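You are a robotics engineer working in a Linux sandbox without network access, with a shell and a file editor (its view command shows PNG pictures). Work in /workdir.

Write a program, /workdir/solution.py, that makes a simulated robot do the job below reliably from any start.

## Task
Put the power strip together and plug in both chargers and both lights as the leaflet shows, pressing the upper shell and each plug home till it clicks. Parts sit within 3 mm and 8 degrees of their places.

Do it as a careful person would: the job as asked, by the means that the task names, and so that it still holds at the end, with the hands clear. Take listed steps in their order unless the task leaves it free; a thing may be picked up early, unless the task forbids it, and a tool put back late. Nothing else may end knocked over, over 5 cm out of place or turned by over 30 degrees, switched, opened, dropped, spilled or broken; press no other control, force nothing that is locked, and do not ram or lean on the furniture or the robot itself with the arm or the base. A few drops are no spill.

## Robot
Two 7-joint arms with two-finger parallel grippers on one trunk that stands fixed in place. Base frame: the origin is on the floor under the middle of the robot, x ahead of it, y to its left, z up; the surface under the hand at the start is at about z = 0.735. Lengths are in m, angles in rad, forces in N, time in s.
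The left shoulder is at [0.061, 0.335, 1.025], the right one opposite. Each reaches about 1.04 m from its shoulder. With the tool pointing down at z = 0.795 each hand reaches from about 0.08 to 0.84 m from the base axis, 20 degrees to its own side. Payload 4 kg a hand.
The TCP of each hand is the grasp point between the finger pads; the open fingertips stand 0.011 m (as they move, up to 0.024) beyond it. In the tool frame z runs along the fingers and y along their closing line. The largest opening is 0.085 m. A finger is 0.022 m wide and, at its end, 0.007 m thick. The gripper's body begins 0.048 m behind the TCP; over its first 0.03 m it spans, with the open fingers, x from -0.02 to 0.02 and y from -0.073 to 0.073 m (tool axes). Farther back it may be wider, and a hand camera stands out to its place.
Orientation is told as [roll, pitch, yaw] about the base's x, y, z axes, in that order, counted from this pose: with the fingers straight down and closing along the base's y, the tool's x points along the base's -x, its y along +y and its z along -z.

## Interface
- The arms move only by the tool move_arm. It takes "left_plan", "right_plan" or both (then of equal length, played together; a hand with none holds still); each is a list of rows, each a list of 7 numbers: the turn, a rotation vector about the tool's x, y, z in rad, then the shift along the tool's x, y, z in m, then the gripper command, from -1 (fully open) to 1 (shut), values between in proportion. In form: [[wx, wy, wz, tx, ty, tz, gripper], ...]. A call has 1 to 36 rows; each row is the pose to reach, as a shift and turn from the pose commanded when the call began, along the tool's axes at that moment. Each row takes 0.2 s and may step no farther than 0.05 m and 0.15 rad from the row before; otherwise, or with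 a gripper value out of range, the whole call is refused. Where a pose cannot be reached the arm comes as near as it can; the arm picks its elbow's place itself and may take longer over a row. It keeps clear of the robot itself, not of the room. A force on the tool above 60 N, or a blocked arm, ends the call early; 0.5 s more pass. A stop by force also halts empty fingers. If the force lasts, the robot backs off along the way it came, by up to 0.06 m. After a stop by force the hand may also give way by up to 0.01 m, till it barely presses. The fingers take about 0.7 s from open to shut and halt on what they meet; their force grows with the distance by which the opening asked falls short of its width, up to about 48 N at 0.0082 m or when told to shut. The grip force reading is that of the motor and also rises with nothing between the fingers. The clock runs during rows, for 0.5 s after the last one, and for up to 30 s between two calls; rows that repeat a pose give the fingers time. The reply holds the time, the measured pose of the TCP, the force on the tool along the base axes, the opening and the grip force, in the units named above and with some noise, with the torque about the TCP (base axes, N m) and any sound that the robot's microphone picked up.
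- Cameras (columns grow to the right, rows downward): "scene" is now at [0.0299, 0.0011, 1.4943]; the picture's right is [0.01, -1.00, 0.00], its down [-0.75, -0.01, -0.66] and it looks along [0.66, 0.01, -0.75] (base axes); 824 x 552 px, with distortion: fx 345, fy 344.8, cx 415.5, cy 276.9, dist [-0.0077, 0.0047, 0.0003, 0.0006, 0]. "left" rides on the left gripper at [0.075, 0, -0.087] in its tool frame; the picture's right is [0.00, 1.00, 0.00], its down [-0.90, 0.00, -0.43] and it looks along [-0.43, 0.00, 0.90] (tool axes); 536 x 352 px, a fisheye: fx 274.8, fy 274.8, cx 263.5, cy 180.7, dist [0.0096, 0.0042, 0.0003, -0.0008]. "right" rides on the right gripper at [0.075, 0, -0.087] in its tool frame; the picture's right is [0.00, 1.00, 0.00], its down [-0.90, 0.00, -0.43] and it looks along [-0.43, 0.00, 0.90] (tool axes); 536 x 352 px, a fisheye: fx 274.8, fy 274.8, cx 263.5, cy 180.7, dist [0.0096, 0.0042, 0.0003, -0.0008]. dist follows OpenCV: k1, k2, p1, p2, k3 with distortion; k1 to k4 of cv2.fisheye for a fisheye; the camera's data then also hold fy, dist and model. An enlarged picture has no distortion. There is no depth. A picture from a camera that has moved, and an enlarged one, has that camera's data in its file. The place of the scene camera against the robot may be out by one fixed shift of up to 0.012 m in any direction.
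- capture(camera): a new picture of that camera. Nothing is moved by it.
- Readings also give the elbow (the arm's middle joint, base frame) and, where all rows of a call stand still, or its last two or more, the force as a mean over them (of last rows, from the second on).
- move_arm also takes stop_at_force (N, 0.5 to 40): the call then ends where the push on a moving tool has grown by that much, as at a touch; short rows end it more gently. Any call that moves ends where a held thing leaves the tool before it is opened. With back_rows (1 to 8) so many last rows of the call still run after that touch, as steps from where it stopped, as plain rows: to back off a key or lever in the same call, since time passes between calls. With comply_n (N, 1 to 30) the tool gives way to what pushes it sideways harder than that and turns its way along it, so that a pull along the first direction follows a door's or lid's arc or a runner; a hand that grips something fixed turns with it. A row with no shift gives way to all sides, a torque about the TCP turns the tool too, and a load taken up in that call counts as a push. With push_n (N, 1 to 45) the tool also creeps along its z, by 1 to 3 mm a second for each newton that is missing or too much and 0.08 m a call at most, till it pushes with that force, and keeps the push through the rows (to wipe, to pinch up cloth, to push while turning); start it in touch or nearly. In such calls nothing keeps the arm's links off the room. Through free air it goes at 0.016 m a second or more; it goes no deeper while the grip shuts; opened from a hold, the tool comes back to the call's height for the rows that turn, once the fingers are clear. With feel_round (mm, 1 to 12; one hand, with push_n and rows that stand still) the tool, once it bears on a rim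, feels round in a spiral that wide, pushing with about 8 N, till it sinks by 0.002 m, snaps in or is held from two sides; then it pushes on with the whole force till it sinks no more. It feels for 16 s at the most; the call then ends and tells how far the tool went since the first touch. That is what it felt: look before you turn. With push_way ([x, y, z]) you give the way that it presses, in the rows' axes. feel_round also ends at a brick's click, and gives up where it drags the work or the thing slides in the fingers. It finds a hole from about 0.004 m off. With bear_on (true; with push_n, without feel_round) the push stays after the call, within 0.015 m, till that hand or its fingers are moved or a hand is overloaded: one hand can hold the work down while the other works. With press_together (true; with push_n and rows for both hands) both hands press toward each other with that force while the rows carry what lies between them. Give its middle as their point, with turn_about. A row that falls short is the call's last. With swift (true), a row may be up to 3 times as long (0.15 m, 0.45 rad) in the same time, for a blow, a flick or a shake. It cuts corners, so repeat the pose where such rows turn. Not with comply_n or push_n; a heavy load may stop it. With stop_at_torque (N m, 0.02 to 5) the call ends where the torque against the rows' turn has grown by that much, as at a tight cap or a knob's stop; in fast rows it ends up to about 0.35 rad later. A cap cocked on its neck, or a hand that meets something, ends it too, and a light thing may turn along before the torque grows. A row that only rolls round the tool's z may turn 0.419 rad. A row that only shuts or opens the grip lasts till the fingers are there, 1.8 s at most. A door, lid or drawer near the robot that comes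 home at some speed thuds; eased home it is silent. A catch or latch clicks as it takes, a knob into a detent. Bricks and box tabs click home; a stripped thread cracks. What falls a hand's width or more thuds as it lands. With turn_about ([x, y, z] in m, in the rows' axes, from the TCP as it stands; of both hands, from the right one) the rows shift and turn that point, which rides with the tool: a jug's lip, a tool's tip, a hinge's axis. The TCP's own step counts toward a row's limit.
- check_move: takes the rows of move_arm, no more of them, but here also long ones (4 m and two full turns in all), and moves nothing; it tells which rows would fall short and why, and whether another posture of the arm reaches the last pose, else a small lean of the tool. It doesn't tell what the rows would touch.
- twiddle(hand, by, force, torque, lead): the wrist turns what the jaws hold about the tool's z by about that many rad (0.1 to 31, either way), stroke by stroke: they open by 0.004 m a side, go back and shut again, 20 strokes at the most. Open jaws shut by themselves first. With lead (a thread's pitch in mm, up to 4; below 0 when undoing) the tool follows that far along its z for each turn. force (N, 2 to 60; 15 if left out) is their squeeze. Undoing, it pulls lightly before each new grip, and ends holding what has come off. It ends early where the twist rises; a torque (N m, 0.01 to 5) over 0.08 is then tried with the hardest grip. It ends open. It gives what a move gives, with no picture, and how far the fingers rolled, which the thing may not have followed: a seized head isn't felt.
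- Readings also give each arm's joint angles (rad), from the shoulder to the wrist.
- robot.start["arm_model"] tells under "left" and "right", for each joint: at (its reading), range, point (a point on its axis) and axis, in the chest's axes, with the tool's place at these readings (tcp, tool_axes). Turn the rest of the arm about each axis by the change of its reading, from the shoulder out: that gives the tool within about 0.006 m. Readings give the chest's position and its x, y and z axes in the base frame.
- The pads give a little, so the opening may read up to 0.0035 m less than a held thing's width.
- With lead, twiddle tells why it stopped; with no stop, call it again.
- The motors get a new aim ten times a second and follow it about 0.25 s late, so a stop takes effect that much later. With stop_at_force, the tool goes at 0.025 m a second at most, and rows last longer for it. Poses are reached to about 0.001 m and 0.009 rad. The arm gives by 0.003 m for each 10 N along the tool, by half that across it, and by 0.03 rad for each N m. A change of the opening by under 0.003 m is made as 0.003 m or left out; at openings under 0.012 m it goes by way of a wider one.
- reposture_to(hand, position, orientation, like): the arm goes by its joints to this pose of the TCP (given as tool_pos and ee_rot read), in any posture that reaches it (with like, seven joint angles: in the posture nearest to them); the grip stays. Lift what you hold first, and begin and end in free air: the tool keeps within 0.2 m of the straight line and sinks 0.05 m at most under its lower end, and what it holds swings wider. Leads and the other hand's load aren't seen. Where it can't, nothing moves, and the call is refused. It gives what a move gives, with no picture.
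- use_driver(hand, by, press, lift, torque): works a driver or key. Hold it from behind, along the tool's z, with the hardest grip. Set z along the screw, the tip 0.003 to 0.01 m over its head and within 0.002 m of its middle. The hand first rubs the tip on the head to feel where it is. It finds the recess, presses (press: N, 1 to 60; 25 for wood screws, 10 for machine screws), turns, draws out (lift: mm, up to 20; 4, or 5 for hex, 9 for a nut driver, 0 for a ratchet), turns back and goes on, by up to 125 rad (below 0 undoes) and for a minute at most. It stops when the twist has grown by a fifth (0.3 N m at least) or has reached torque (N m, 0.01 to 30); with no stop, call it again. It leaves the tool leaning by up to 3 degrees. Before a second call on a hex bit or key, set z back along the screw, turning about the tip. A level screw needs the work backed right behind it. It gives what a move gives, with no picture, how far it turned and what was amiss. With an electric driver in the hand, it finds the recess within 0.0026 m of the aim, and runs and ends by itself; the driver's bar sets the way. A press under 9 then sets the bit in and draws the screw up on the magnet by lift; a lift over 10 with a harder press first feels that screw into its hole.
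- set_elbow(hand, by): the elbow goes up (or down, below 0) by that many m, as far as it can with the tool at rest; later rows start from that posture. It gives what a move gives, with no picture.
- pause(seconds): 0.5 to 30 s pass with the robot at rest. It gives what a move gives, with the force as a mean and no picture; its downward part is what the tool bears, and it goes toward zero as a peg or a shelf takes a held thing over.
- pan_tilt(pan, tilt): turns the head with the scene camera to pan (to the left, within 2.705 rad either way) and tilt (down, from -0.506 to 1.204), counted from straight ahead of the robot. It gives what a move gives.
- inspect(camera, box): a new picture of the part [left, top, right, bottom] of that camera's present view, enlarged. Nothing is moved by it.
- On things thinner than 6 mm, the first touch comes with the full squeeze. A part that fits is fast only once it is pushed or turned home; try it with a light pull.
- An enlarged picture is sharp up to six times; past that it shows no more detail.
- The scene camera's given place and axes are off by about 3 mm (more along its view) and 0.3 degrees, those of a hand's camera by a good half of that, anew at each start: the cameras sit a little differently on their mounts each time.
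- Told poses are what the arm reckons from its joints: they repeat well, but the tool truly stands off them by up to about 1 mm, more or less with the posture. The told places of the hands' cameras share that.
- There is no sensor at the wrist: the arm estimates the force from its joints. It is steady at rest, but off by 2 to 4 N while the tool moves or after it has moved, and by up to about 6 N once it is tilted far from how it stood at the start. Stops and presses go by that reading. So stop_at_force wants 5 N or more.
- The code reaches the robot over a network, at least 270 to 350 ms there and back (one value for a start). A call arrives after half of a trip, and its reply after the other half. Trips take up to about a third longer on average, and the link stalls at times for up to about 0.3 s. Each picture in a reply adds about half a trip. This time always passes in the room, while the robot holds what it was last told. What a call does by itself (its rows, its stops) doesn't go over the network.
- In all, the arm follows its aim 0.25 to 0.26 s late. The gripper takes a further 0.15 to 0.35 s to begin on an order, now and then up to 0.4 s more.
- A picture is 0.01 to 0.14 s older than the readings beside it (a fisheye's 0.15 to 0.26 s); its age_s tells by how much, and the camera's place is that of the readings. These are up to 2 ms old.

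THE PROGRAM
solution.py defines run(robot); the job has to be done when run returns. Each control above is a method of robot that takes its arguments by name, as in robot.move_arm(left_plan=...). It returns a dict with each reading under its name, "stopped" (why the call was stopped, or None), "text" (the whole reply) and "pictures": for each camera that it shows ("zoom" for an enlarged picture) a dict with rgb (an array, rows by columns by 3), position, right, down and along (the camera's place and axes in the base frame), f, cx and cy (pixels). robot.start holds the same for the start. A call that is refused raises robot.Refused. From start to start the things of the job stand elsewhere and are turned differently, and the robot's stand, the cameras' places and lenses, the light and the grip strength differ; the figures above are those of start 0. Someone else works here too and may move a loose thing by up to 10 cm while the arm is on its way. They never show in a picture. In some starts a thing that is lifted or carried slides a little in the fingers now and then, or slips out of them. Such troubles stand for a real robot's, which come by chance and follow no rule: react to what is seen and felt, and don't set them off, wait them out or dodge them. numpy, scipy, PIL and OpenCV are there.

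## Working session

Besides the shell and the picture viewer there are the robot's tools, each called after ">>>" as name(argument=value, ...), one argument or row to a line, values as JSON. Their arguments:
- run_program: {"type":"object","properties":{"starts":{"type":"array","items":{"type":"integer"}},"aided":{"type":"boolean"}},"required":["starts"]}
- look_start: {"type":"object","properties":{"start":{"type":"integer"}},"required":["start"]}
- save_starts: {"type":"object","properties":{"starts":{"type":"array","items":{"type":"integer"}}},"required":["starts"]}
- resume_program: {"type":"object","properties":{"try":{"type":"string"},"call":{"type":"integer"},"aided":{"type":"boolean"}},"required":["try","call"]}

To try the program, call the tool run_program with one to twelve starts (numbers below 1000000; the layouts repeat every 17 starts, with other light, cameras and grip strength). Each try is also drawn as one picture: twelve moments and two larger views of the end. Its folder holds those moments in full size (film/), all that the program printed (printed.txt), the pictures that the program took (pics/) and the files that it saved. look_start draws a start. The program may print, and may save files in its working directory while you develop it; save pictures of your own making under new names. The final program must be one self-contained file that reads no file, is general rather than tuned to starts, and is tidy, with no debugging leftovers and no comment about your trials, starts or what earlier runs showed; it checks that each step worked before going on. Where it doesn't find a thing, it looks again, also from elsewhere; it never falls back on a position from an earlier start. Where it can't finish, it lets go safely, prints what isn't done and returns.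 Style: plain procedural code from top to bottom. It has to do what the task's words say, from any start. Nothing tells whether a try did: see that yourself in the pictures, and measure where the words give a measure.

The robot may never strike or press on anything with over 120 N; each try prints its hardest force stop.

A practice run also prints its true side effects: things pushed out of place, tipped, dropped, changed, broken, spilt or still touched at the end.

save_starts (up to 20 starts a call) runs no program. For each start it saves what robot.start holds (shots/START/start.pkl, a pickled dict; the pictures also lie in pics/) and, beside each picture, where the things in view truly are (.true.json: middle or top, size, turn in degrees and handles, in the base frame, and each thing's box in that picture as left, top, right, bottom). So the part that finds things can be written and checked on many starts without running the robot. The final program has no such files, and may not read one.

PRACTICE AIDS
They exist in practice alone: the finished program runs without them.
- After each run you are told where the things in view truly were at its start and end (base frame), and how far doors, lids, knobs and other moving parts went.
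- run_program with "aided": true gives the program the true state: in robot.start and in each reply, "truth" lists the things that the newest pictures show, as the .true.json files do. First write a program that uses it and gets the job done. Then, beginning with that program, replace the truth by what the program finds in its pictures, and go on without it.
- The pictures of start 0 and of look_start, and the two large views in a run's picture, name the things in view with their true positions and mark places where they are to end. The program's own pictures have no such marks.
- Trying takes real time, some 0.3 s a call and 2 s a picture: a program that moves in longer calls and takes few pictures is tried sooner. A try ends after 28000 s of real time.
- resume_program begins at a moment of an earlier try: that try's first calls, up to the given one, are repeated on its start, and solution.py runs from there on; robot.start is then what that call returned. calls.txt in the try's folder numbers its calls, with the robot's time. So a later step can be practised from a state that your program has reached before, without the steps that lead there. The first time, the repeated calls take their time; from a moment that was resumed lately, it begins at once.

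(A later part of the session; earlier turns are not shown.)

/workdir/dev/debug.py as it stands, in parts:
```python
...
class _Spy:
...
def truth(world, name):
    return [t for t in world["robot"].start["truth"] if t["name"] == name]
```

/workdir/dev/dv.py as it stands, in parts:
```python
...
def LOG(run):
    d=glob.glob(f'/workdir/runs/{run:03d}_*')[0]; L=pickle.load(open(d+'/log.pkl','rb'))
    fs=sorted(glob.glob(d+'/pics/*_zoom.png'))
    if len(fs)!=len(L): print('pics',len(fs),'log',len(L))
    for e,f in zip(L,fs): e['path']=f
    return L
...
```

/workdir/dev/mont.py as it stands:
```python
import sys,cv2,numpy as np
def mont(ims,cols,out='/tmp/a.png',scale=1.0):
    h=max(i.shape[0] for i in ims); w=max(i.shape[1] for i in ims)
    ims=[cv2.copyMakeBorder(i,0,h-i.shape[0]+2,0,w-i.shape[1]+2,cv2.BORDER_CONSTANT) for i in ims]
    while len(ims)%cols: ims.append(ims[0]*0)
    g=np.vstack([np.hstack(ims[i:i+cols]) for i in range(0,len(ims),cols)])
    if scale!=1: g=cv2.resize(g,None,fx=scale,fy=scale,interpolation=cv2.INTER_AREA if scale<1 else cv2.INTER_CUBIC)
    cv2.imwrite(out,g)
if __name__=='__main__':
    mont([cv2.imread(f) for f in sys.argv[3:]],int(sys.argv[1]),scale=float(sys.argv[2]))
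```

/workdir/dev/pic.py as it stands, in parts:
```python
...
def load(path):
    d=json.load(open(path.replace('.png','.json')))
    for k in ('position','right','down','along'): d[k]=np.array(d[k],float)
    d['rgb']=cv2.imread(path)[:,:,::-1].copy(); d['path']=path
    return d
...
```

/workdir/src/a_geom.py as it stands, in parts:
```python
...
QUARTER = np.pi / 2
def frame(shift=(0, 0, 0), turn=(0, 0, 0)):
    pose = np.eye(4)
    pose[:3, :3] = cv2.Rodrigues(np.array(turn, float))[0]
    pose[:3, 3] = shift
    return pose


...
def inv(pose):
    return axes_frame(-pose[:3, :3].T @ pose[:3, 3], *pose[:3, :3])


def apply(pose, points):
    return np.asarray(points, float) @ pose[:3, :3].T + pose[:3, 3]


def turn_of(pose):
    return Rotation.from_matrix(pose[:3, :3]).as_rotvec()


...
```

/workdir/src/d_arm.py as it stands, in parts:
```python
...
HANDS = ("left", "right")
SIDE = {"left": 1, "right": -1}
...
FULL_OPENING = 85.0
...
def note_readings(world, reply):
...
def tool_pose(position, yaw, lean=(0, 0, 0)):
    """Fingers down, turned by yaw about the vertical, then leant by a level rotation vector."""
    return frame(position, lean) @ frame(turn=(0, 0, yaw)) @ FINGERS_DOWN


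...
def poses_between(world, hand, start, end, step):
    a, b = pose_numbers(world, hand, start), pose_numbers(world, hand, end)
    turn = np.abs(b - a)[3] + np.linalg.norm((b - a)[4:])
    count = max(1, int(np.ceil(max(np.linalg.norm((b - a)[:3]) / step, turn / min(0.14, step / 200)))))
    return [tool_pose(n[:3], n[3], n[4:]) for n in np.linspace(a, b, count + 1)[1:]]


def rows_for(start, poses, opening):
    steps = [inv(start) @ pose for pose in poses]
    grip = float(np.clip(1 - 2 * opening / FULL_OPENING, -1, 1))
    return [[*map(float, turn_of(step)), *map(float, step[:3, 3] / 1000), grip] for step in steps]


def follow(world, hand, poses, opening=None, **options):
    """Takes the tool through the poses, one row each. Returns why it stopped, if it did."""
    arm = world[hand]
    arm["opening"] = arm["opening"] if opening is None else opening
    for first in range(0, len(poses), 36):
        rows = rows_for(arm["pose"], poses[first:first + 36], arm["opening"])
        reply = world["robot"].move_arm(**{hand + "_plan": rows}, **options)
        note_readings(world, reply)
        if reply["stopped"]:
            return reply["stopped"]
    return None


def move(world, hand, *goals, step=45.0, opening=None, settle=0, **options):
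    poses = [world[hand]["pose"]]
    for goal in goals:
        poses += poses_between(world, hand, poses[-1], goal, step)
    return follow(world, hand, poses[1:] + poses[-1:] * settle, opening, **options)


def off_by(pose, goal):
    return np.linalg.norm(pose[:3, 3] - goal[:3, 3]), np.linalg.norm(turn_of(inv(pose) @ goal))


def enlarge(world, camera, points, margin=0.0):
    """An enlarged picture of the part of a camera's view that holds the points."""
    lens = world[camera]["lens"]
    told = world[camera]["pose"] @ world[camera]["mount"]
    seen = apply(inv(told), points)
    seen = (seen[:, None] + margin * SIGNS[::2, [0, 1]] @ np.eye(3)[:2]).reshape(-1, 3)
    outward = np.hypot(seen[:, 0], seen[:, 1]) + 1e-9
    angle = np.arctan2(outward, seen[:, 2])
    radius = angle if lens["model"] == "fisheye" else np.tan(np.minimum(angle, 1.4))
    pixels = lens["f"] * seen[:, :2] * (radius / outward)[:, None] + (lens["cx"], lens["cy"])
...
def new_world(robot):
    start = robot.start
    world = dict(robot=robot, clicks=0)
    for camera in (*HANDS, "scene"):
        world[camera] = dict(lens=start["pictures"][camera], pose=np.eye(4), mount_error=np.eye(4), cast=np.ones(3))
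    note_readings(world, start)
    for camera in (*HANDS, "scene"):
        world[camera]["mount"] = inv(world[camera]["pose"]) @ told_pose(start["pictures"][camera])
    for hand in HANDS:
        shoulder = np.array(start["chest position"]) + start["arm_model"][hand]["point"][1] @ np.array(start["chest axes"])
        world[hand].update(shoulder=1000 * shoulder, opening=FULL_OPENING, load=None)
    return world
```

```bash
cd /workdir && cat > /tmp/t.py <<'E'
exec(open('/workdir/dev/dv.py').read())
L=LOG(6)
mont([cv2.imread(L[i]['path']) for i in (0,1,4,6,7,8,9,11,12,14,17,19,27,31,34,36)],4,scale=0.8)
E
python3 /tmp/t.py; python3 -c "
import json
d=json.load(open('/workdir/shots/7/pics/000_scene.true.json'))
for t in d['things']: print(t)
"; cat runs/006_start7/calls.txt | head -5
```

```text
{'name': 'brass contact bar', 'centre': [0.715, 0.055, 0.751], 'size': [0.147, 0.003, 0.014], 'yaw': -90.0, 'tilt': 0, 'foot_top_z': [0.744, 0.757], 'box': [409, 247, 465, 257]}
{'name': 'brass contact bar', 'centre': [0.775, 0.055, 0.751], 'size': [0.147, 0.003, 0.014], 'yaw': -90.0, 'tilt': 0, 'foot_top_z': [0.744, 0.757], 'box': [412, 230, 467, 241]}
{'name': 'overload breaker', 'centre': [0.58, 0.295, 0.76], 'size': [0.014, 0.04, 0.033], 'yaw': -84.0, 'tilt': 0, 'foot_top_z': [0.744, 0.777], 'box': [327, 269, 337, 288]}
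{'name': 'rocker module', 'centre': [0.59, 0.23, 0.761], 'size': [0.022, 0.04, 0.034], 'yaw': -95.0, 'tilt': 0, 'foot_top_z': [0.744, 0.777], 'box': [352, 269, 367, 288]}
{'name': 'charging module', 'centre': [0.67, 0.285, 0.759], 'size': [0.03, 0.04, 0.03], 'yaw': -86.0, 'tilt': 0, 'foot_top_z': [0.744, 0.774], 'box': [338, 243, 354, 261]}
{'name': 'socket insert', 'centre': [0.76, 0.28, 0.759], 'size': [0.04, 0.04, 0.03], 'yaw': -87.0, 'tilt': 0, 'foot_top_z': [0.744, 0.774], 'box': [348, 219, 366, 237]}
{'name': 'socket insert', 'centre': [0.75, 0.2, 0.759], 'size': [0.04, 0.04, 0.03], 'yaw': -96.0, 'tilt': 0, 'foot_top_z': [0.744, 0.774], 'box': [375, 225, 394, 243]}
{'name': 'socket insert', 'centre': [0.8, -0.343, 0.754], 'size': [0.04, 0.04, 0.03], 'yaw': -179.0, 'tilt': 15, 'foot_top_z': [0.735, 0.774], 'box': [580, 237, 601, 256]}
{'name': 'upper shell', 'centre': [0.67, 0.365, 0.759], 'size': [0.27, 0.054, 0.03], 'yaw': 0.0, 'tilt': 0, 'foot_top_z': [0.744, 0.773], 'box': [286, 210, 341, 294]}
{'name': 'green travel charger', 'centre': [0.623, -0.268, 0.756], 'size': [0.024, 0.036, 0.055], 'yaw': 75.0, 'tilt': 90, 'foot_top_z': [0.744, 0.768], 'box': [555, 286, 581, 305]}
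{'name': 'pink travel charger', 'centre': [0.686, -0.235, 0.756], 'size': [0.024, 0.036, 0.055], 'yaw': -98.0, 'tilt': 90, 'foot_top_z': [0.744, 0.768], 'box': [538, 261, 564, 282]}
{'name': 'orange night light', 'centre': [0.714, -0.326, 0.759], 'size': [0.03, 0.036, 0.059], 'yaw': 91.0, 'tilt': 90, 'foot_top_z': [0.744, 0.774], 'box': [575, 259, 601, 277]}
{'name': 'purple stick lamp', 'centre': [0.75, -0.095, 0.777], 'size': [0.012, 0.02, 0.061], 'yaw': -90.0, 'tilt': 0, 'foot_top_z': [0.747, 0.808], 'box': [493, 231, 501, 249]}
{'name': 'lower shell', 'centre': [0.61, 0.04, 0.75], 'size': [0.27, 0.054, 0.012], 'yaw': -90.0, 'tilt': 0, 'foot_top_z': [0.744, 0.756], 'box': [381, 269, 494, 301]}
{'name': 'blue work board', 'centre': [0.67, 0.04, 0.748], 'size': [0.74, 0.3, 0.026], 'yaw': -90.0, 'tilt': 0, 'foot_top_z': [0.735, 0.761], 'box': [279, 215, 598, 340]}
1 2.6 s move_arm
2 5.0 s move_arm
3 5.3 s inspect
4 8.6 s move_arm
5 8.9 s inspect
```

View /tmp/a.png

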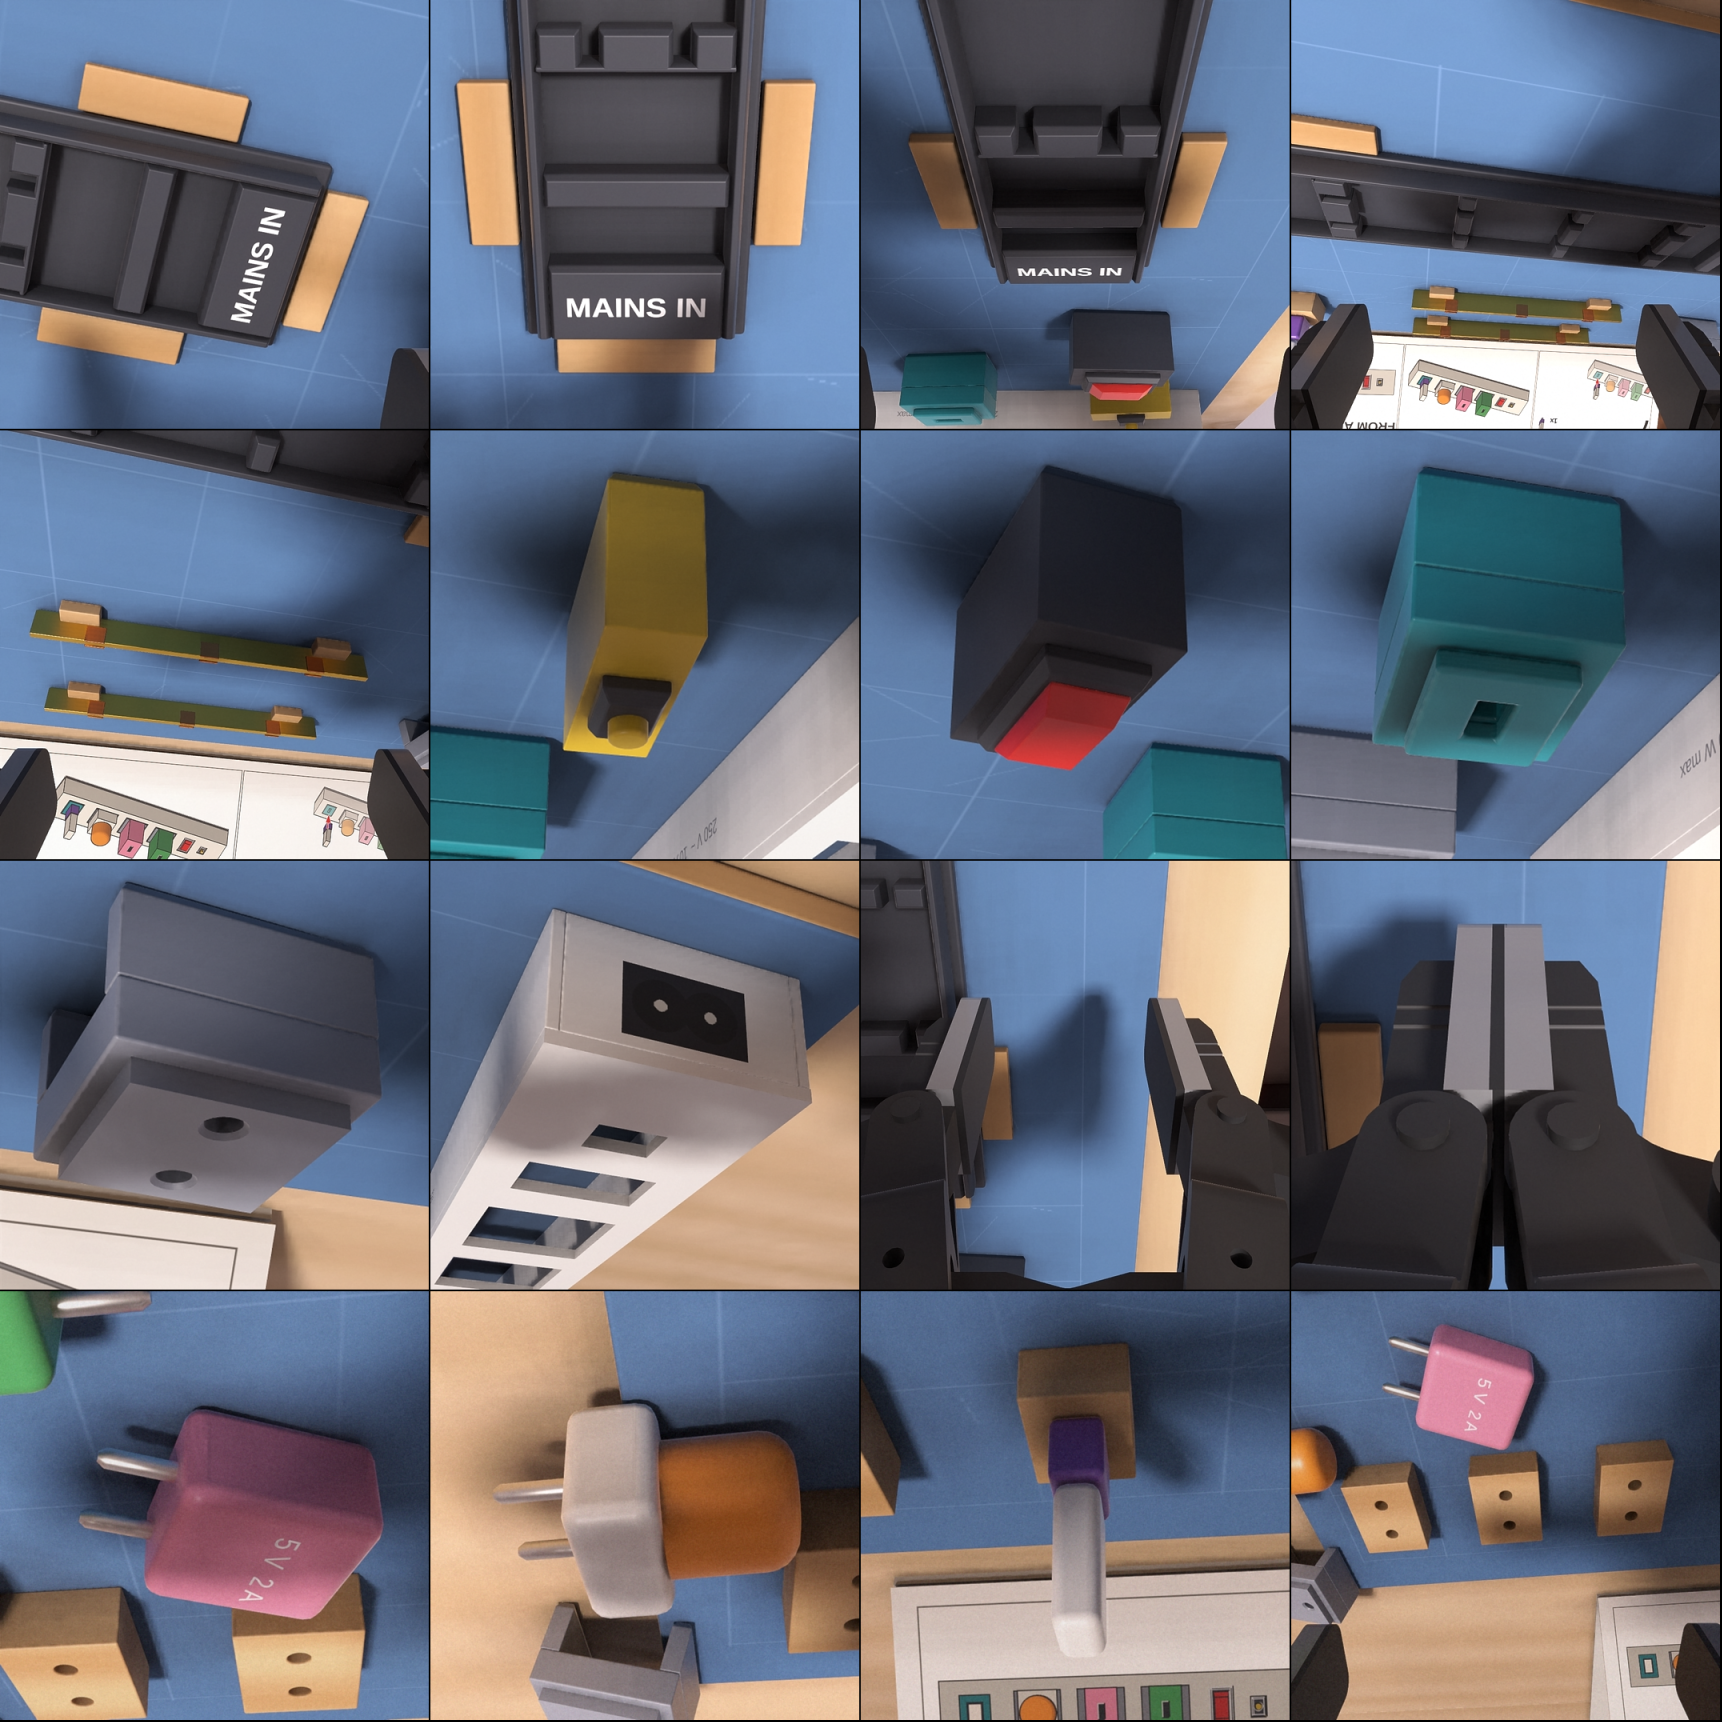

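```bash
cd /workdir && python3 - <<'E'
s=open('src/d_arm.py').read()
a=s.index('def follow(');b=s.index('def off_by')
s=s[:a]+'''def follow(world, hand, poses, opening=None, **options):
    """Takes the tool through the poses, one row each. Returns why it stopped, if it did.

    Rows count from the commanded pose, which the robot doesn't tell; it is tracked here as the aim.
    """
    arm = world[hand]
    arm["opening"] = arm["opening"] if opening is None else opening
    for first in range(0, len(poses), 36):
        part = poses[first:first + 36]
        reply = world["robot"].move_arm(**{hand + "_plan": rows_for(arm["aim"], part, arm["opening"])}, **options)
        note_readings(world, reply)
        gap, twist = off_by(arm["pose"], part[-1])
        if reply["stopped"] or options.get("push_n"):
            arm["aim"] = arm["pose"]
        elif np.linalg.norm(arm["force"]) > 7:
            arm["aim"] = part[-1]
        else:
            share = 1.0 if gap > 2.5 or twist > 0.025 else 0.25
            miss = inv(part[-1]) @ arm["pose"]
            arm["aim"] = part[-1] @ frame(share * miss[:3, 3], share * turn_of(miss))
        if reply["stopped"]:
            return reply["stopped"]
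    return None


def move(world, hand, *goals, step=45.0, opening=None, settle=0, **options):
    poses = [world[hand]["aim"]]
    for goal in goals:
        poses += poses_between(world, hand, poses[-1], goal, step)
    return follow(world, hand, poses[1:] + poses[-1:] * settle, opening, **options)


'''+s[b:]
s=s.replace('opening=FULL_OPENING, load=None)','opening=FULL_OPENING, aim=world[hand]["pose"], load=None)')
open('src/d_arm.py','w').write(s)
E
cat > /tmp/main.py <<'E'
def run(robot):
    w = new_world(_Spy(robot)); H = QUARTER
    y0 = 1000 * truth(w, "lower shell")[0]["centre"][1]
    S = frame((610, y0, 744), (0, 0, -H))
    for h in HANDS: move(w, h, tool_pose((380, 480 * SIDE[h], 1000), 0.5 * SIDE[h]))
    w["tag"] = "overview"
    enlarge(w, "scene", [(x, y, 735) for x in (450, 950) for y in (-600, 600)])
    w["tag"] = "survey"
    for xs in ((-420, 60), (20, 500)):
        enlarge(w, "scene", apply(S, [(x, y, 0) for x in xs for y in (-110, 290)]))
    w["tag"] = "top"
    move(w, "right", tool_pose((690, y0 - 310, 900), -0.15), settle=2)
    enlarge(w, "right", apply(S, [(x, y, 0) for x in (170, 450) for y in (-90, 280)]))
E
cat src/a_geom.py src/b_models.py src/c_fit.py src/d_arm.py dev/debug.py /tmp/main.py > solution.py
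```

```text
(no output)
```

>>> run_program(
  starts=[0,1,2,3,4,5,6,7,8],
  aided=true,
)

```text
start 0: the program ran to its end; ended at 11 s after 7 calls; force stops 0; side effects: none; picture: runs/007_start0/film.png
truly, at the start (base frame, m): brass contact bar middle [0.715, 0.005, 0.751], turned -90.0 degrees; brass contact bar middle [0.775, 0.005, 0.751], turned -90.0 degrees; overload breaker middle [0.58, 0.245, 0.76], turned -84.0 degrees; rocker module middle [0.59, 0.18, 0.761], turned -95.0 degrees; charging module middle [0.67, 0.235, 0.759], turned -86.0 degrees; socket insert middle [0.76, 0.23, 0.759], turned -87.0 degrees; socket insert middle [0.75, 0.15, 0.759], turned -96.0 degrees; socket insert middle [0.61, -0.225, 0.759], turned -82.0 degrees; upper shell middle [0.67, 0.315, 0.759], turned 0.0 degrees; green travel charger middle [0.685, -0.337, 0.756], turned -138.0 degrees; pink travel charger middle [0.773, -0.396, 0.752], turned -90.0 degrees; orange night light middle [0.625, -0.3, 0.759], turned -82.0 degrees; purple stick lamp middle [0.75, -0.145, 0.777], turned -90.0 degrees; lower shell middle [0.61, -0.01, 0.75], turned -90.0 degrees; blue work board middle [0.67, -0.01, 0.748], turned -90.0 degrees
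truly, at the end (base frame, m): brass contact bar middle [0.715, 0.005, 0.751], turned -90.0 degrees; brass contact bar middle [0.775, 0.005, 0.751], turned -90.0 degrees; overload breaker middle [0.58, 0.245, 0.76], turned -84.0 degrees; rocker module middle [0.59, 0.18, 0.761], turned -95.0 degrees; charging module middle [0.67, 0.235, 0.759], turned -86.0 degrees; socket insert middle [0.76, 0.23, 0.759], turned -87.0 degrees; socket insert middle [0.75, 0.15, 0.759], turned -96.0 degrees; socket insert middle [0.61, -0.225, 0.759], turned -82.0 degrees; upper shell middle [0.67, 0.315, 0.759], turned 0.0 degrees; green travel charger middle [0.685, -0.337, 0.756], turned -138.0 degrees; pink travel charger middle [0.773, -0.396, 0.752], turned -90.0 degrees; orange night light middle [0.625, -0.3, 0.759], turned -82.0 degrees; purple stick lamp middle [0.75, -0.145, 0.777], turned -90.0 degrees; blue work board middle [0.67, -0.01, 0.748], turned -90.0 degrees; lower shell middle [0.61, -0.01, 0.75], turned -90.0 degrees; power strip leaflet middle [0.945, -0.01, 0.868], turned -90.0 degrees
  #1 t3 l [381.2 479.3 999.9] err [ 1.2 -0.7 -0.1] [-2 -2  1] F [-1.  -1.8 -0.6] w 85.2 0N J [-0.1  1.8  0.   1.1  3.1]   
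  #2 t6 r [ 379.8 -480.2 1000. ] err [-0.2 -0.2  0. ] [ 8 -4  6] F [2.1 1.1 0.6] w 85.2 0N J [-1.1  1.8  0.3  1.2  2.7]   
  #3 pic 0 scene f 581 overview
  #4 pic 1 scene f 1501 survey
  #5 pic 2 scene f 1478 survey
  #6 t10 r [ 690.3 -320.1  899.7] err [ 0.3 -0.1 -0.3] [-2  0 -4] F [ 0.9  0.6 -0.2] w 85.2 0N J [-0.8  0.9  0.7  1.4  2.6]   
  #7 pic 3 right f 370 top

start 1: the program ran to its end; ended at 12 s after 7 calls; force stops 0; side effects: none; picture: runs/007_start1/film.png
truly, at the start (base frame, m): brass contact bar middle [0.715, 0.155, 0.751], turned -90.0 degrees; brass contact bar middle [0.775, 0.155, 0.751], turned -90.0 degrees; overload breaker middle [0.58, 0.395, 0.76], turned -84.0 degrees; rocker module middle [0.59, 0.33, 0.761], turned -95.0 degrees; charging module middle [0.67, 0.385, 0.759], turned -86.0 degrees; socket insert middle [0.76, 0.38, 0.759], turned -87.0 degrees; socket insert middle [0.75, 0.3, 0.759], turned -96.0 degrees; socket insert middle [0.603, -0.155, 0.759], turned 118.0 degrees; upper shell middle [0.67, 0.465, 0.759], turned 0.0 degrees; green travel charger middle [0.78, -0.273, 0.747], turned 8.0 degrees; pink travel charger middle [0.74, -0.223, 0.756], turned -96.0 degrees; orange night light middle [0.798, -0.137, 0.759], turned -123.0 degrees; purple stick lamp middle [0.75, 0.005, 0.777], turned -90.0 degrees; lower shell middle [0.61, 0.14, 0.75], turned -90.0 degrees; blue work board middle [0.67, 0.14, 0.748], turned -90.0 degrees
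truly, at the end (base frame, m): brass contact bar middle [0.715, 0.155, 0.751], turned -90.0 degrees; brass contact bar middle [0.775, 0.155, 0.751], turned -90.0 degrees; overload breaker middle [0.58, 0.395, 0.76], turned -84.0 degrees; rocker module middle [0.59, 0.33, 0.761], turned -95.0 degrees; charging module middle [0.67, 0.385, 0.759], turned -86.0 degrees; socket insert middle [0.76, 0.38, 0.759], turned -87.0 degrees; socket insert middle [0.75, 0.3, 0.759], turned -96.0 degrees; socket insert middle [0.603, -0.155, 0.759], turned 118.0 degrees; upper shell middle [0.67, 0.465, 0.759], turned 0.0 degrees; green travel charger middle [0.78, -0.273, 0.747], turned 8.0 degrees; pink travel charger middle [0.74, -0.223, 0.756], turned -96.0 degrees; orange night light middle [0.798, -0.137, 0.759], turned -123.0 degrees; purple stick lamp middle [0.75, 0.005, 0.777], turned -90.0 degrees; blue work board middle [0.67, 0.14, 0.748], turned -90.0 degrees; lower shell middle [0.61, 0.14, 0.75], turned -90.0 degrees; power strip leaflet middle [0.945, 0.14, 0.868], turned -90.0 degrees
  #1 t3 l [380.4 480.1 999.9] err [ 0.4  0.1 -0.1] [ 4 -1 -2] F [ 1.  1. -1.] w 85.1 0N J [-0.2  1.8  0.   1.1  3. ]   
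  #2 t6 r [ 381.  -478.9  999.8] err [ 1.   1.1 -0.2] [-3 -1  1] F [-0.3  0.3 -1. ] w 85.1 0N J [-0.2  1.8  0.   1.1  3. ]   
  #3 pic 0 scene f 573 overview
  #4 pic 1 scene f 1459 survey
  #5 pic 2 scene f 1440 survey
  #6 t12 r [ 690.4 -169.8  900.5] err [0.4 0.2 0.5] [ 4 -3  0] F [-0.4  0.1 -0.2] w 85.1 0N J [-0.3  0.8  0.2  1.4  2.6]   
  #7 pic 3 right f 371 top

start 2: the program ran to its end; ended at 11 s after 7 calls; force stops 0; side effects: none; picture: runs/007_start2/film.png
truly, at the start (base frame, m): brass contact bar middle [0.715, 0.055, 0.751], turned -90.0 degrees; brass contact bar middle [0.775, 0.055, 0.751], turned -90.0 degrees; overload breaker middle [0.58, 0.295, 0.76], turned -84.0 degrees; rocker module middle [0.59, 0.23, 0.761], turned -95.0 degrees; charging module middle [0.67, 0.285, 0.759], turned -86.0 degrees; socket insert middle [0.76, 0.28, 0.759], turned -87.0 degrees; socket insert middle [0.75, 0.2, 0.759], turned -96.0 degrees; socket insert middle [0.628, -0.292, 0.759], turned 28.0 degrees; upper shell middle [0.67, 0.365, 0.759], turned 0.0 degrees; green travel charger middle [0.877, -0.3, 0.747], turned -65.0 degrees; pink travel charger middle [0.802, -0.352, 0.747], turned -39.0 degrees; orange night light middle [0.549, -0.25, 0.759], turned 118.0 degrees; purple stick lamp middle [0.75, -0.095, 0.777], turned -90.0 degrees; lower shell middle [0.61, 0.04, 0.75], turned -90.0 degrees; blue work board middle [0.67, 0.04, 0.748], turned -90.0 degrees
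truly, at the end (base frame, m): brass contact bar middle [0.715, 0.055, 0.751], turned -90.0 degrees; brass contact bar middle [0.775, 0.055, 0.751], turned -90.0 degrees; overload breaker middle [0.58, 0.295, 0.76], turned -84.0 degrees; rocker module middle [0.59, 0.23, 0.761], turned -95.0 degrees; charging module middle [0.67, 0.285, 0.759], turned -86.0 degrees; socket insert middle [0.76, 0.28, 0.759], turned -87.0 degrees; socket insert middle [0.75, 0.2, 0.759], turned -96.0 degrees; socket insert middle [0.628, -0.292, 0.759], turned 28.0 degrees; upper shell middle [0.67, 0.365, 0.759], turned 0.0 degrees; green travel charger middle [0.877, -0.3, 0.747], turned -65.0 degrees; pink travel charger middle [0.802, -0.352, 0.747], turned -39.0 degrees; orange night light middle [0.549, -0.25, 0.759], turned 118.0 degrees; purple stick lamp middle [0.75, -0.095, 0.777], turned -90.0 degrees; blue work board middle [0.67, 0.04, 0.748], turned -90.0 degrees; lower shell middle [0.61, 0.04, 0.75], turned -90.0 degrees; power strip leaflet middle [0.945, 0.04, 0.868], turned -90.0 degrees
  #1 t3 l [ 380.5  479.6 1000.1] err [ 0.5 -0.4  0.1] [-2  4 -1] F [ 0.   0.3 -0.2] w 85.3 0N J [-0.4  1.8  0.1  1.2  3. ]   
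  #2 t5 r [ 380.4 -480.3 1000.6] err [ 0.4 -0.3  0.6] [ 4  1 -1] F [ 1.3  0.  -1.8] w 85.3 0N J [-1.1  1.8  0.3  1.2  2.7]   
  #3 pic 0 scene f 582 overview
  #4 pic 1 scene f 1492 survey
  #5 pic 2 scene f 1503 survey
  #6 t10 r [ 689.9 -269.6  899.7] err [-0.1  0.4 -0.3] [-2  0 -2] F [ 0.3 -0.3 -1.5] w 85.3 0N J [-0.8  0.9  0.7  1.4  2.6]   
  #7 pic 3 right f 371 top

start 3: the program ran to its end; ended at 11 s after 7 calls; force stops 0; side effects: none; picture: runs/007_start3/film.png
truly, at the start (base frame, m): brass contact bar middle [0.715, 0.105, 0.751], turned -90.0 degrees; brass contact bar middle [0.775, 0.105, 0.751], turned -90.0 degrees; overload breaker middle [0.58, 0.345, 0.76], turned -84.0 degrees; rocker module middle [0.59, 0.28, 0.761], turned -95.0 degrees; charging module middle [0.67, 0.335, 0.759], turned -86.0 degrees; socket insert middle [0.76, 0.33, 0.759], turned -87.0 degrees; socket insert middle [0.75, 0.25, 0.759], turned -96.0 degrees; socket insert middle [0.823, -0.227, 0.754], turned -57.0 degrees; upper shell middle [0.67, 0.415, 0.759], turned 0.0 degrees; green travel charger middle [0.75, -0.17, 0.773], turned -90.0 degrees; pink travel charger middle [0.597, -0.23, 0.756], turned 33.0 degrees; orange night light middle [0.686, -0.254, 0.759], turned -31.0 degrees; purple stick lamp middle [0.75, -0.045, 0.777], turned -90.0 degrees; lower shell middle [0.61, 0.09, 0.75], turned -90.0 degrees; blue work board middle [0.67, 0.09, 0.748], turned -90.0 degrees
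truly, at the end (base frame, m): brass contact bar middle [0.715, 0.105, 0.751], turned -90.0 degrees; brass contact bar middle [0.775, 0.105, 0.751], turned -90.0 degrees; overload breaker middle [0.58, 0.345, 0.76], turned -84.0 degrees; rocker module middle [0.59, 0.28, 0.761], turned -95.0 degrees; charging module middle [0.67, 0.335, 0.759], turned -86.0 degrees; socket insert middle [0.76, 0.33, 0.759], turned -87.0 degrees; socket insert middle [0.75, 0.25, 0.759], turned -96.0 degrees; socket insert middle [0.823, -0.227, 0.754], turned -57.0 degrees; upper shell middle [0.67, 0.415, 0.759], turned 0.0 degrees; green travel charger middle [0.75, -0.17, 0.773], turned -90.0 degrees; pink travel charger middle [0.597, -0.23, 0.756], turned 33.0 degrees; orange night light middle [0.686, -0.254, 0.759], turned -31.0 degrees; purple stick lamp middle [0.75, -0.045, 0.777], turned -90.0 degrees; blue work board middle [0.67, 0.09, 0.748], turned -90.0 degrees; lower shell middle [0.61, 0.09, 0.75], turned -90.0 degrees; power strip leaflet middle [0.945, 0.09, 0.868], turned -90.0 degrees
  #1 t3 l [ 380.4  480.3 1000.2] err [0.4 0.3 0.2] [ 3 -2 -3] F [ 0.8 -2.4 -0.9] w 85.3 0N J [1.3 1.9 0.8 1.6 2.1]   
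  #2 t5 r [ 379.3 -480.4  999.6] err [-0.7 -0.4 -0.4] [ 4  0 -1] F [-0.1 -1.2  1.2] w 85.3 0N J [-0.3  1.8  0.1  1.1  3. ]   
  #3 pic 0 scene f 582 overview
  #4 pic 1 scene f 1479 survey
  #5 pic 2 scene f 1490 survey
  #6 t10 r [ 689.9 -219.9  899.1] err [-0.1  0.1 -0.9] [ 1  5 -2] F [ 0.2  0.5 -0.5] w 85.3 0N J [-0.4  0.9  0.3  1.4  2.7]   
  #7 pic 3 right f 368 top

start 4: the program ran to its end; ended at 12 s after 7 calls; force stops 0; side effects: none; picture: runs/007_start4/film.png
truly, at the start (base frame, m): brass contact bar middle [0.715, 0.155, 0.751], turned -90.0 degrees; brass contact bar middle [0.775, 0.155, 0.751], turned -90.0 degrees; overload breaker middle [0.58, 0.395, 0.76], turned -84.0 degrees; rocker module middle [0.59, 0.33, 0.761], turned -95.0 degrees; charging module middle [0.67, 0.385, 0.759], turned -86.0 degrees; socket insert middle [0.76, 0.38, 0.759], turned -87.0 degrees; socket insert middle [0.75, 0.3, 0.759], turned -96.0 degrees; socket insert middle [0.61, -0.075, 0.759], turned -82.0 degrees; upper shell middle [0.67, 0.465, 0.759], turned 0.0 degrees; green travel charger middle [0.775, -0.256, 0.75], turned -90.0 degrees; pink travel charger middle [0.837, -0.192, 0.753], turned 0.0 degrees; orange night light middle [0.622, -0.161, 0.759], turned -28.0 degrees; purple stick lamp middle [0.75, 0.005, 0.777], turned -90.0 degrees; lower shell middle [0.61, 0.14, 0.75], turned -90.0 degrees; blue work board middle [0.67, 0.14, 0.748], turned -90.0 degrees
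truly, at the end (base frame, m): brass contact bar middle [0.715, 0.155, 0.751], turned -90.0 degrees; brass contact bar middle [0.775, 0.155, 0.751], turned -90.0 degrees; overload breaker middle [0.58, 0.395, 0.76], turned -84.0 degrees; rocker module middle [0.59, 0.33, 0.761], turned -95.0 degrees; charging module middle [0.67, 0.385, 0.759], turned -86.0 degrees; socket insert middle [0.76, 0.38, 0.759], turned -87.0 degrees; socket insert middle [0.75, 0.3, 0.759], turned -96.0 degrees; socket insert middle [0.61, -0.075, 0.759], turned -82.0 degrees; upper shell middle [0.67, 0.465, 0.759], turned 0.0 degrees; green travel charger middle [0.775, -0.256, 0.75], turned -90.0 degrees; pink travel charger middle [0.837, -0.192, 0.753], turned 0.0 degrees; orange night light middle [0.622, -0.161, 0.759], turned -28.0 degrees; purple stick lamp middle [0.75, 0.005, 0.777], turned -90.0 degrees; blue work board middle [0.67, 0.14, 0.748], turned -90.0 degrees; lower shell middle [0.61, 0.14, 0.75], turned -90.0 degrees; power strip leaflet middle [0.945, 0.14, 0.868], turned -90.0 degrees
  #1 t2 l [379.6 480.8 999.9] err [-0.4  0.8 -0.1] [-3  1  4] F [ 0.   1.1 -0.2] w 85.2 0N J [ 1.2  1.9 -0.3  1.2 -2.8]   
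  #2 t5 r [ 381.1 -479.3 1000.2] err [1.1 0.7 0.2] [ 1 -3  4] F [-1.1  0.4 -1.5] w 85.2 0N J [-0.1  1.8  0.   1.1  3.1]   
  #3 pic 0 scene f 585 overview
  #4 pic 1 scene f 1455 survey
  #5 pic 2 scene f 1456 survey
  #6 t11 r [ 690.6 -170.6  900.7] err [ 0.6 -0.6  0.7] [ 0  0 -2] F [ 0.8 -0.5 -0.1] w 85.2 0N J [-0.3  0.8  0.2  1.4  2.6]   
  #7 pic 3 right f 370 top

start 5: the program ran to its end; ended at 12 s after 7 calls; force stops 0; side effects: none; picture: runs/007_start5/film.png
truly, at the start (base frame, m): brass contact bar middle [0.715, 0.055, 0.751], turned -90.0 degrees; brass contact bar middle [0.775, 0.055, 0.751], turned -90.0 degrees; overload breaker middle [0.58, 0.295, 0.76], turned -84.0 degrees; rocker module middle [0.59, 0.23, 0.761], turned -95.0 degrees; charging module middle [0.67, 0.285, 0.759], turned -86.0 degrees; socket insert middle [0.76, 0.28, 0.759], turned -87.0 degrees; socket insert middle [0.75, 0.2, 0.759], turned -96.0 degrees; socket insert middle [0.579, -0.259, 0.759], turned -12.0 degrees; upper shell middle [0.67, 0.365, 0.759], turned 0.0 degrees; green travel charger middle [0.65, -0.246, 0.756], turned -71.0 degrees; pink travel charger middle [0.861, -0.218, 0.747], turned -86.0 degrees; orange night light middle [0.733, -0.246, 0.775], turned 42.0 degrees; purple stick lamp middle [0.75, -0.095, 0.777], turned -90.0 degrees; lower shell middle [0.61, 0.04, 0.75], turned -90.0 degrees; blue work board middle [0.67, 0.04, 0.748], turned -90.0 degrees
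truly, at the end (base frame, m): brass contact bar middle [0.715, 0.055, 0.751], turned -90.0 degrees; brass contact bar middle [0.775, 0.055, 0.751], turned -90.0 degrees; overload breaker middle [0.58, 0.295, 0.76], turned -84.0 degrees; rocker module middle [0.59, 0.23, 0.761], turned -95.0 degrees; charging module middle [0.67, 0.285, 0.759], turned -86.0 degrees; socket insert middle [0.76, 0.28, 0.759], turned -87.0 degrees; socket insert middle [0.75, 0.2, 0.759], turned -96.0 degrees; socket insert middle [0.579, -0.259, 0.759], turned -12.0 degrees; upper shell middle [0.67, 0.365, 0.759], turned 0.0 degrees; green travel charger middle [0.65, -0.246, 0.756], turned -71.0 degrees; pink travel charger middle [0.861, -0.218, 0.747], turned -86.0 degrees; orange night light middle [0.733, -0.246, 0.775], turned 42.0 degrees; purple stick lamp middle [0.75, -0.095, 0.777], turned -90.0 degrees; blue work board middle [0.67, 0.04, 0.748], turned -90.0 degrees; lower shell middle [0.61, 0.04, 0.75], turned -90.0 degrees; power strip leaflet middle [0.945, 0.04, 0.868], turned -90.0 degrees
  #1 t2 l [ 379.1  480.  1000.3] err [-0.9  0.   0.3] [-2  4 -1] F [ 0.2 -1.1 -0.1] w 85.1 0N J [-1.4  1.8  0.5  1.3  2.5]   
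  #2 t6 r [ 380.2 -479.1 1000.6] err [0.2 0.9 0.6] [ 2 -3  0] F [ 0.8 -0.1 -0.2] w 85.1 0N J [-0.2  1.8  0.   1.1  3. ]   
  #3 pic 0 scene f 581 overview
  #4 pic 1 scene f 1509 survey
  #5 pic 2 scene f 1489 survey
  #6 t11 r [ 690.4 -269.9  899.6] err [ 0.4  0.1 -0.4] [ 2  2 -2] F [0.4 0.5 0.9] w 85.1 0N J [-0.3  0.9  0.2  1.3  2.8]   
  #7 pic 3 right f 369 top

start 6: the program ran to its end; ended at 10 s after 7 calls; force stops 0; side effects: none; picture: runs/007_start6/film.png
truly, at the start (base frame, m): brass contact bar middle [0.715, 0.005, 0.751], turned -90.0 degrees; brass contact bar middle [0.775, 0.005, 0.751], turned -90.0 degrees; overload breaker middle [0.58, 0.245, 0.76], turned -84.0 degrees; rocker module middle [0.59, 0.18, 0.761], turned -95.0 degrees; charging module middle [0.67, 0.235, 0.759], turned -86.0 degrees; socket insert middle [0.76, 0.23, 0.759], turned -87.0 degrees; socket insert middle [0.75, 0.15, 0.759], turned -96.0 degrees; socket insert middle [0.863, -0.413, 0.75], turned 130.0 degrees; upper shell middle [0.67, 0.315, 0.759], turned 0.0 degrees; green travel charger middle [0.688, -0.299, 0.756], turned -49.0 degrees; pink travel charger middle [0.845, -0.277, 0.75], turned 1.0 degrees; orange night light middle [0.654, -0.359, 0.759], turned 103.0 degrees; purple stick lamp middle [0.75, -0.145, 0.777], turned -90.0 degrees; lower shell middle [0.61, -0.01, 0.75], turned -90.0 degrees; blue work board middle [0.67, -0.01, 0.748], turned -90.0 degrees
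truly, at the end (base frame, m): brass contact bar middle [0.715, 0.005, 0.751], turned -90.0 degrees; brass contact bar middle [0.775, 0.005, 0.751], turned -90.0 degrees; overload breaker middle [0.58, 0.245, 0.76], turned -84.0 degrees; rocker module middle [0.59, 0.18, 0.761], turned -95.0 degrees; charging module middle [0.67, 0.235, 0.759], turned -86.0 degrees; socket insert middle [0.76, 0.23, 0.759], turned -87.0 degrees; socket insert middle [0.75, 0.15, 0.759], turned -96.0 degrees; socket insert middle [0.863, -0.413, 0.75], turned 130.0 degrees; upper shell middle [0.67, 0.315, 0.759], turned 0.0 degrees; green travel charger middle [0.688, -0.299, 0.756], turned -49.0 degrees; pink travel charger middle [0.845, -0.277, 0.75], turned 1.0 degrees; orange night light middle [0.654, -0.359, 0.759], turned 103.0 degrees; purple stick lamp middle [0.75, -0.145, 0.777], turned -90.0 degrees; blue work board middle [0.67, -0.01, 0.748], turned -90.0 degrees; lower shell middle [0.61, -0.01, 0.75], turned -90.0 degrees; power strip leaflet middle [0.945, -0.01, 0.868], turned -90.0 degrees
  #1 t3 l [ 381.   480.1 1000.2] err [1.  0.1 0.2] [-3 -4 -1] F [ 1.3 -0.2 -1.1] w 85.1 0N J [-1.5  1.8  0.6  1.3  2.5]   
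  #2 t5 r [ 379.5 -480.3 1000.1] err [-0.5 -0.3  0.1] [-2  1  1] F [-0.1  0.3 -0.2] w 85.1 0N J [-0.9  1.8  0.2  1.2  2.8]   
  #3 pic 0 scene f 579 overview
  #4 pic 1 scene f 1484 survey
  #5 pic 2 scene f 1479 survey
  #6 t10 r [ 690.7 -319.2  899.4] err [ 0.7  0.8 -0.6] [ 3  4 -4] F [-0.3  0.  -0.3] w 85.1 0N J [-0.7  0.9  0.6  1.4  2.7]   
  #7 pic 3 right f 369 top

start 7: the program ran to its end; ended at 10 s after 7 calls; force stops 0; side effects: none; picture: runs/007_start7/film.png
truly, at the start (base frame, m): brass contact bar middle [0.715, 0.055, 0.751], turned -90.0 degrees; brass contact bar middle [0.775, 0.055, 0.751], turned -90.0 degrees; overload breaker middle [0.58, 0.295, 0.76], turned -84.0 degrees; rocker module middle [0.59, 0.23, 0.761], turned -95.0 degrees; charging module middle [0.67, 0.285, 0.759], turned -86.0 degrees; socket insert middle [0.76, 0.28, 0.759], turned -87.0 degrees; socket insert middle [0.75, 0.2, 0.759], turned -96.0 degrees; socket insert middle [0.8, -0.343, 0.754], turned -179.0 degrees; upper shell middle [0.67, 0.365, 0.759], turned 0.0 degrees; green travel charger middle [0.623, -0.268, 0.756], turned 75.0 degrees; pink travel charger middle [0.686, -0.235, 0.756], turned -98.0 degrees; orange night light middle [0.714, -0.326, 0.759], turned 91.0 degrees; purple stick lamp middle [0.75, -0.095, 0.777], turned -90.0 degrees; lower shell middle [0.61, 0.04, 0.75], turned -90.0 degrees; blue work board middle [0.67, 0.04, 0.748], turned -90.0 degrees
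truly, at the end (base frame, m): brass contact bar middle [0.715, 0.055, 0.751], turned -90.0 degrees; brass contact bar middle [0.775, 0.055, 0.751], turned -90.0 degrees; overload breaker middle [0.58, 0.295, 0.76], turned -84.0 degrees; rocker module middle [0.59, 0.23, 0.761], turned -95.0 degrees; charging module middle [0.67, 0.285, 0.759], turned -86.0 degrees; socket insert middle [0.76, 0.28, 0.759], turned -87.0 degrees; socket insert middle [0.75, 0.2, 0.759], turned -96.0 degrees; socket insert middle [0.8, -0.343, 0.754], turned -179.0 degrees; upper shell middle [0.67, 0.365, 0.759], turned 0.0 degrees; green travel charger middle [0.623, -0.268, 0.756], turned 75.0 degrees; pink travel charger middle [0.686, -0.235, 0.756], turned -98.0 degrees; orange night light middle [0.714, -0.326, 0.759], turned 91.0 degrees; purple stick lamp middle [0.75, -0.095, 0.777], turned -90.0 degrees; blue work board middle [0.67, 0.04, 0.748], turned -90.0 degrees; lower shell middle [0.61, 0.04, 0.75], turned -90.0 degrees; power strip leaflet middle [0.945, 0.04, 0.868], turned -90.0 degrees
  #1 t2 l [379.6 480.5 999.8] err [-0.4  0.5 -0.2] [-3  2 -1] F [-0.9 -1.5  0.5] w 85.3 0N J [-1.5  1.8  0.6  1.3  2.4]   
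  #2 t5 r [ 381.4 -478.8 1000.5] err [1.4 1.2 0.5] [-3  1  3] F [-0.6  0.4  0.6] w 85.3 0N J [-0.9  1.8  0.2  1.2  2.8]   
  #3 pic 0 scene f 581 overview
  #4 pic 1 scene f 1494 survey
  #5 pic 2 scene f 1427 survey
  #6 t10 r [ 690.9 -270.1  899.9] err [ 0.9 -0.1 -0.1] [-3  5  0] F [ 0.2 -0.4 -0.3] w 85.3 0N J [-0.7  0.9  0.6  1.4  2.6]   
  #7 pic 3 right f 372 top

start 8: the program ran to its end; ended at 9 s after 7 calls; force stops 0; side effects: none; picture: runs/007_start8/film.png
truly, at the start (base frame, m): brass contact bar middle [0.715, 0.055, 0.751], turned -90.0 degrees; brass contact bar middle [0.775, 0.055, 0.751], turned -90.0 degrees; overload breaker middle [0.58, 0.295, 0.76], turned -84.0 degrees; rocker module middle [0.59, 0.23, 0.761], turned -95.0 degrees; charging module middle [0.67, 0.285, 0.759], turned -86.0 degrees; socket insert middle [0.76, 0.28, 0.759], turned -87.0 degrees; socket insert middle [0.75, 0.2, 0.759], turned -96.0 degrees; socket insert middle [0.61, -0.175, 0.759], turned -82.0 degrees; upper shell middle [0.67, 0.365, 0.759], turned 0.0 degrees; green travel charger middle [0.596, -0.257, 0.756], turned 6.0 degrees; pink travel charger middle [0.742, -0.318, 0.756], turned -94.0 degrees; orange night light middle [0.646, -0.236, 0.759], turned -120.0 degrees; purple stick lamp middle [0.75, -0.095, 0.777], turned -90.0 degrees; lower shell middle [0.61, 0.04, 0.75], turned -90.0 degrees; blue work board middle [0.67, 0.04, 0.748], turned -90.0 degrees; teal pyjama shorts middle [0.735, 0.12, 0.635], its own corners (two of the hem, then the upper outer ends) [[0.497, 0.437, 0.639], [0.497, -0.198, 0.639], [0.977, -0.079, 0.639], [0.976, 0.314, 0.644]], the middle of its top edge [0.977, 0.12, 0.635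], 100% lying open
truly, at the end (base frame, m): brass contact bar middle [0.715, 0.055, 0.751], turned -90.0 degrees; brass contact bar middle [0.775, 0.055, 0.751], turned -90.0 degrees; overload breaker middle [0.58, 0.295, 0.76], turned -84.0 degrees; rocker module middle [0.59, 0.23, 0.761], turned -95.0 degrees; charging module middle [0.67, 0.285, 0.759], turned -86.0 degrees; socket insert middle [0.76, 0.28, 0.759], turned -87.0 degrees; socket insert middle [0.75, 0.2, 0.759], turned -96.0 degrees; socket insert middle [0.61, -0.175, 0.759], turned -82.0 degrees; upper shell middle [0.67, 0.365, 0.759], turned 0.0 degrees; green travel charger middle [0.596, -0.257, 0.756], turned 6.0 degrees; pink travel charger middle [0.742, -0.318, 0.756], turned -94.0 degrees; orange night light middle [0.646, -0.236, 0.759], turned -120.0 degrees; purple stick lamp middle [0.75, -0.095, 0.777], turned -90.0 degrees; blue work board middle [0.67, 0.04, 0.748], turned -90.0 degrees; lower shell middle [0.61, 0.04, 0.75], turned -90.0 degrees; power strip leaflet middle [0.945, 0.04, 0.868], turned -90.0 degrees
  #1 t2 l [379.7 480.6 999.7] err [-0.3  0.6 -0.3] [ 0 -6 -3] F [ 1.1 -0.4 -0.7] w 85.1 0N J [-1.5  1.8  0.6  1.3  2.4]   
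  #2 t4 r [ 379.3 -479.5 1000.4] err [-0.7  0.5  0.4] [ 3 -4  2] F [-1.3  0.2 -2.6] w 85.1 0N J [-1.1  1.8  0.3  1.2  2.7]   
  #3 pic 0 scene f 578 overview
  #4 pic 1 scene f 1484 survey
  #5 pic 2 scene f 1501 survey
  #6 t8 r [ 690.  -270.2  899.2] err [ 0.  -0.2 -0.8] [-1  5  0] F [ 0.   1.4 -1.7] w 85.1 0N J [-0.8  0.9  0.7  1.4  2.6]   
  #7 pic 3 right f 372 top
```

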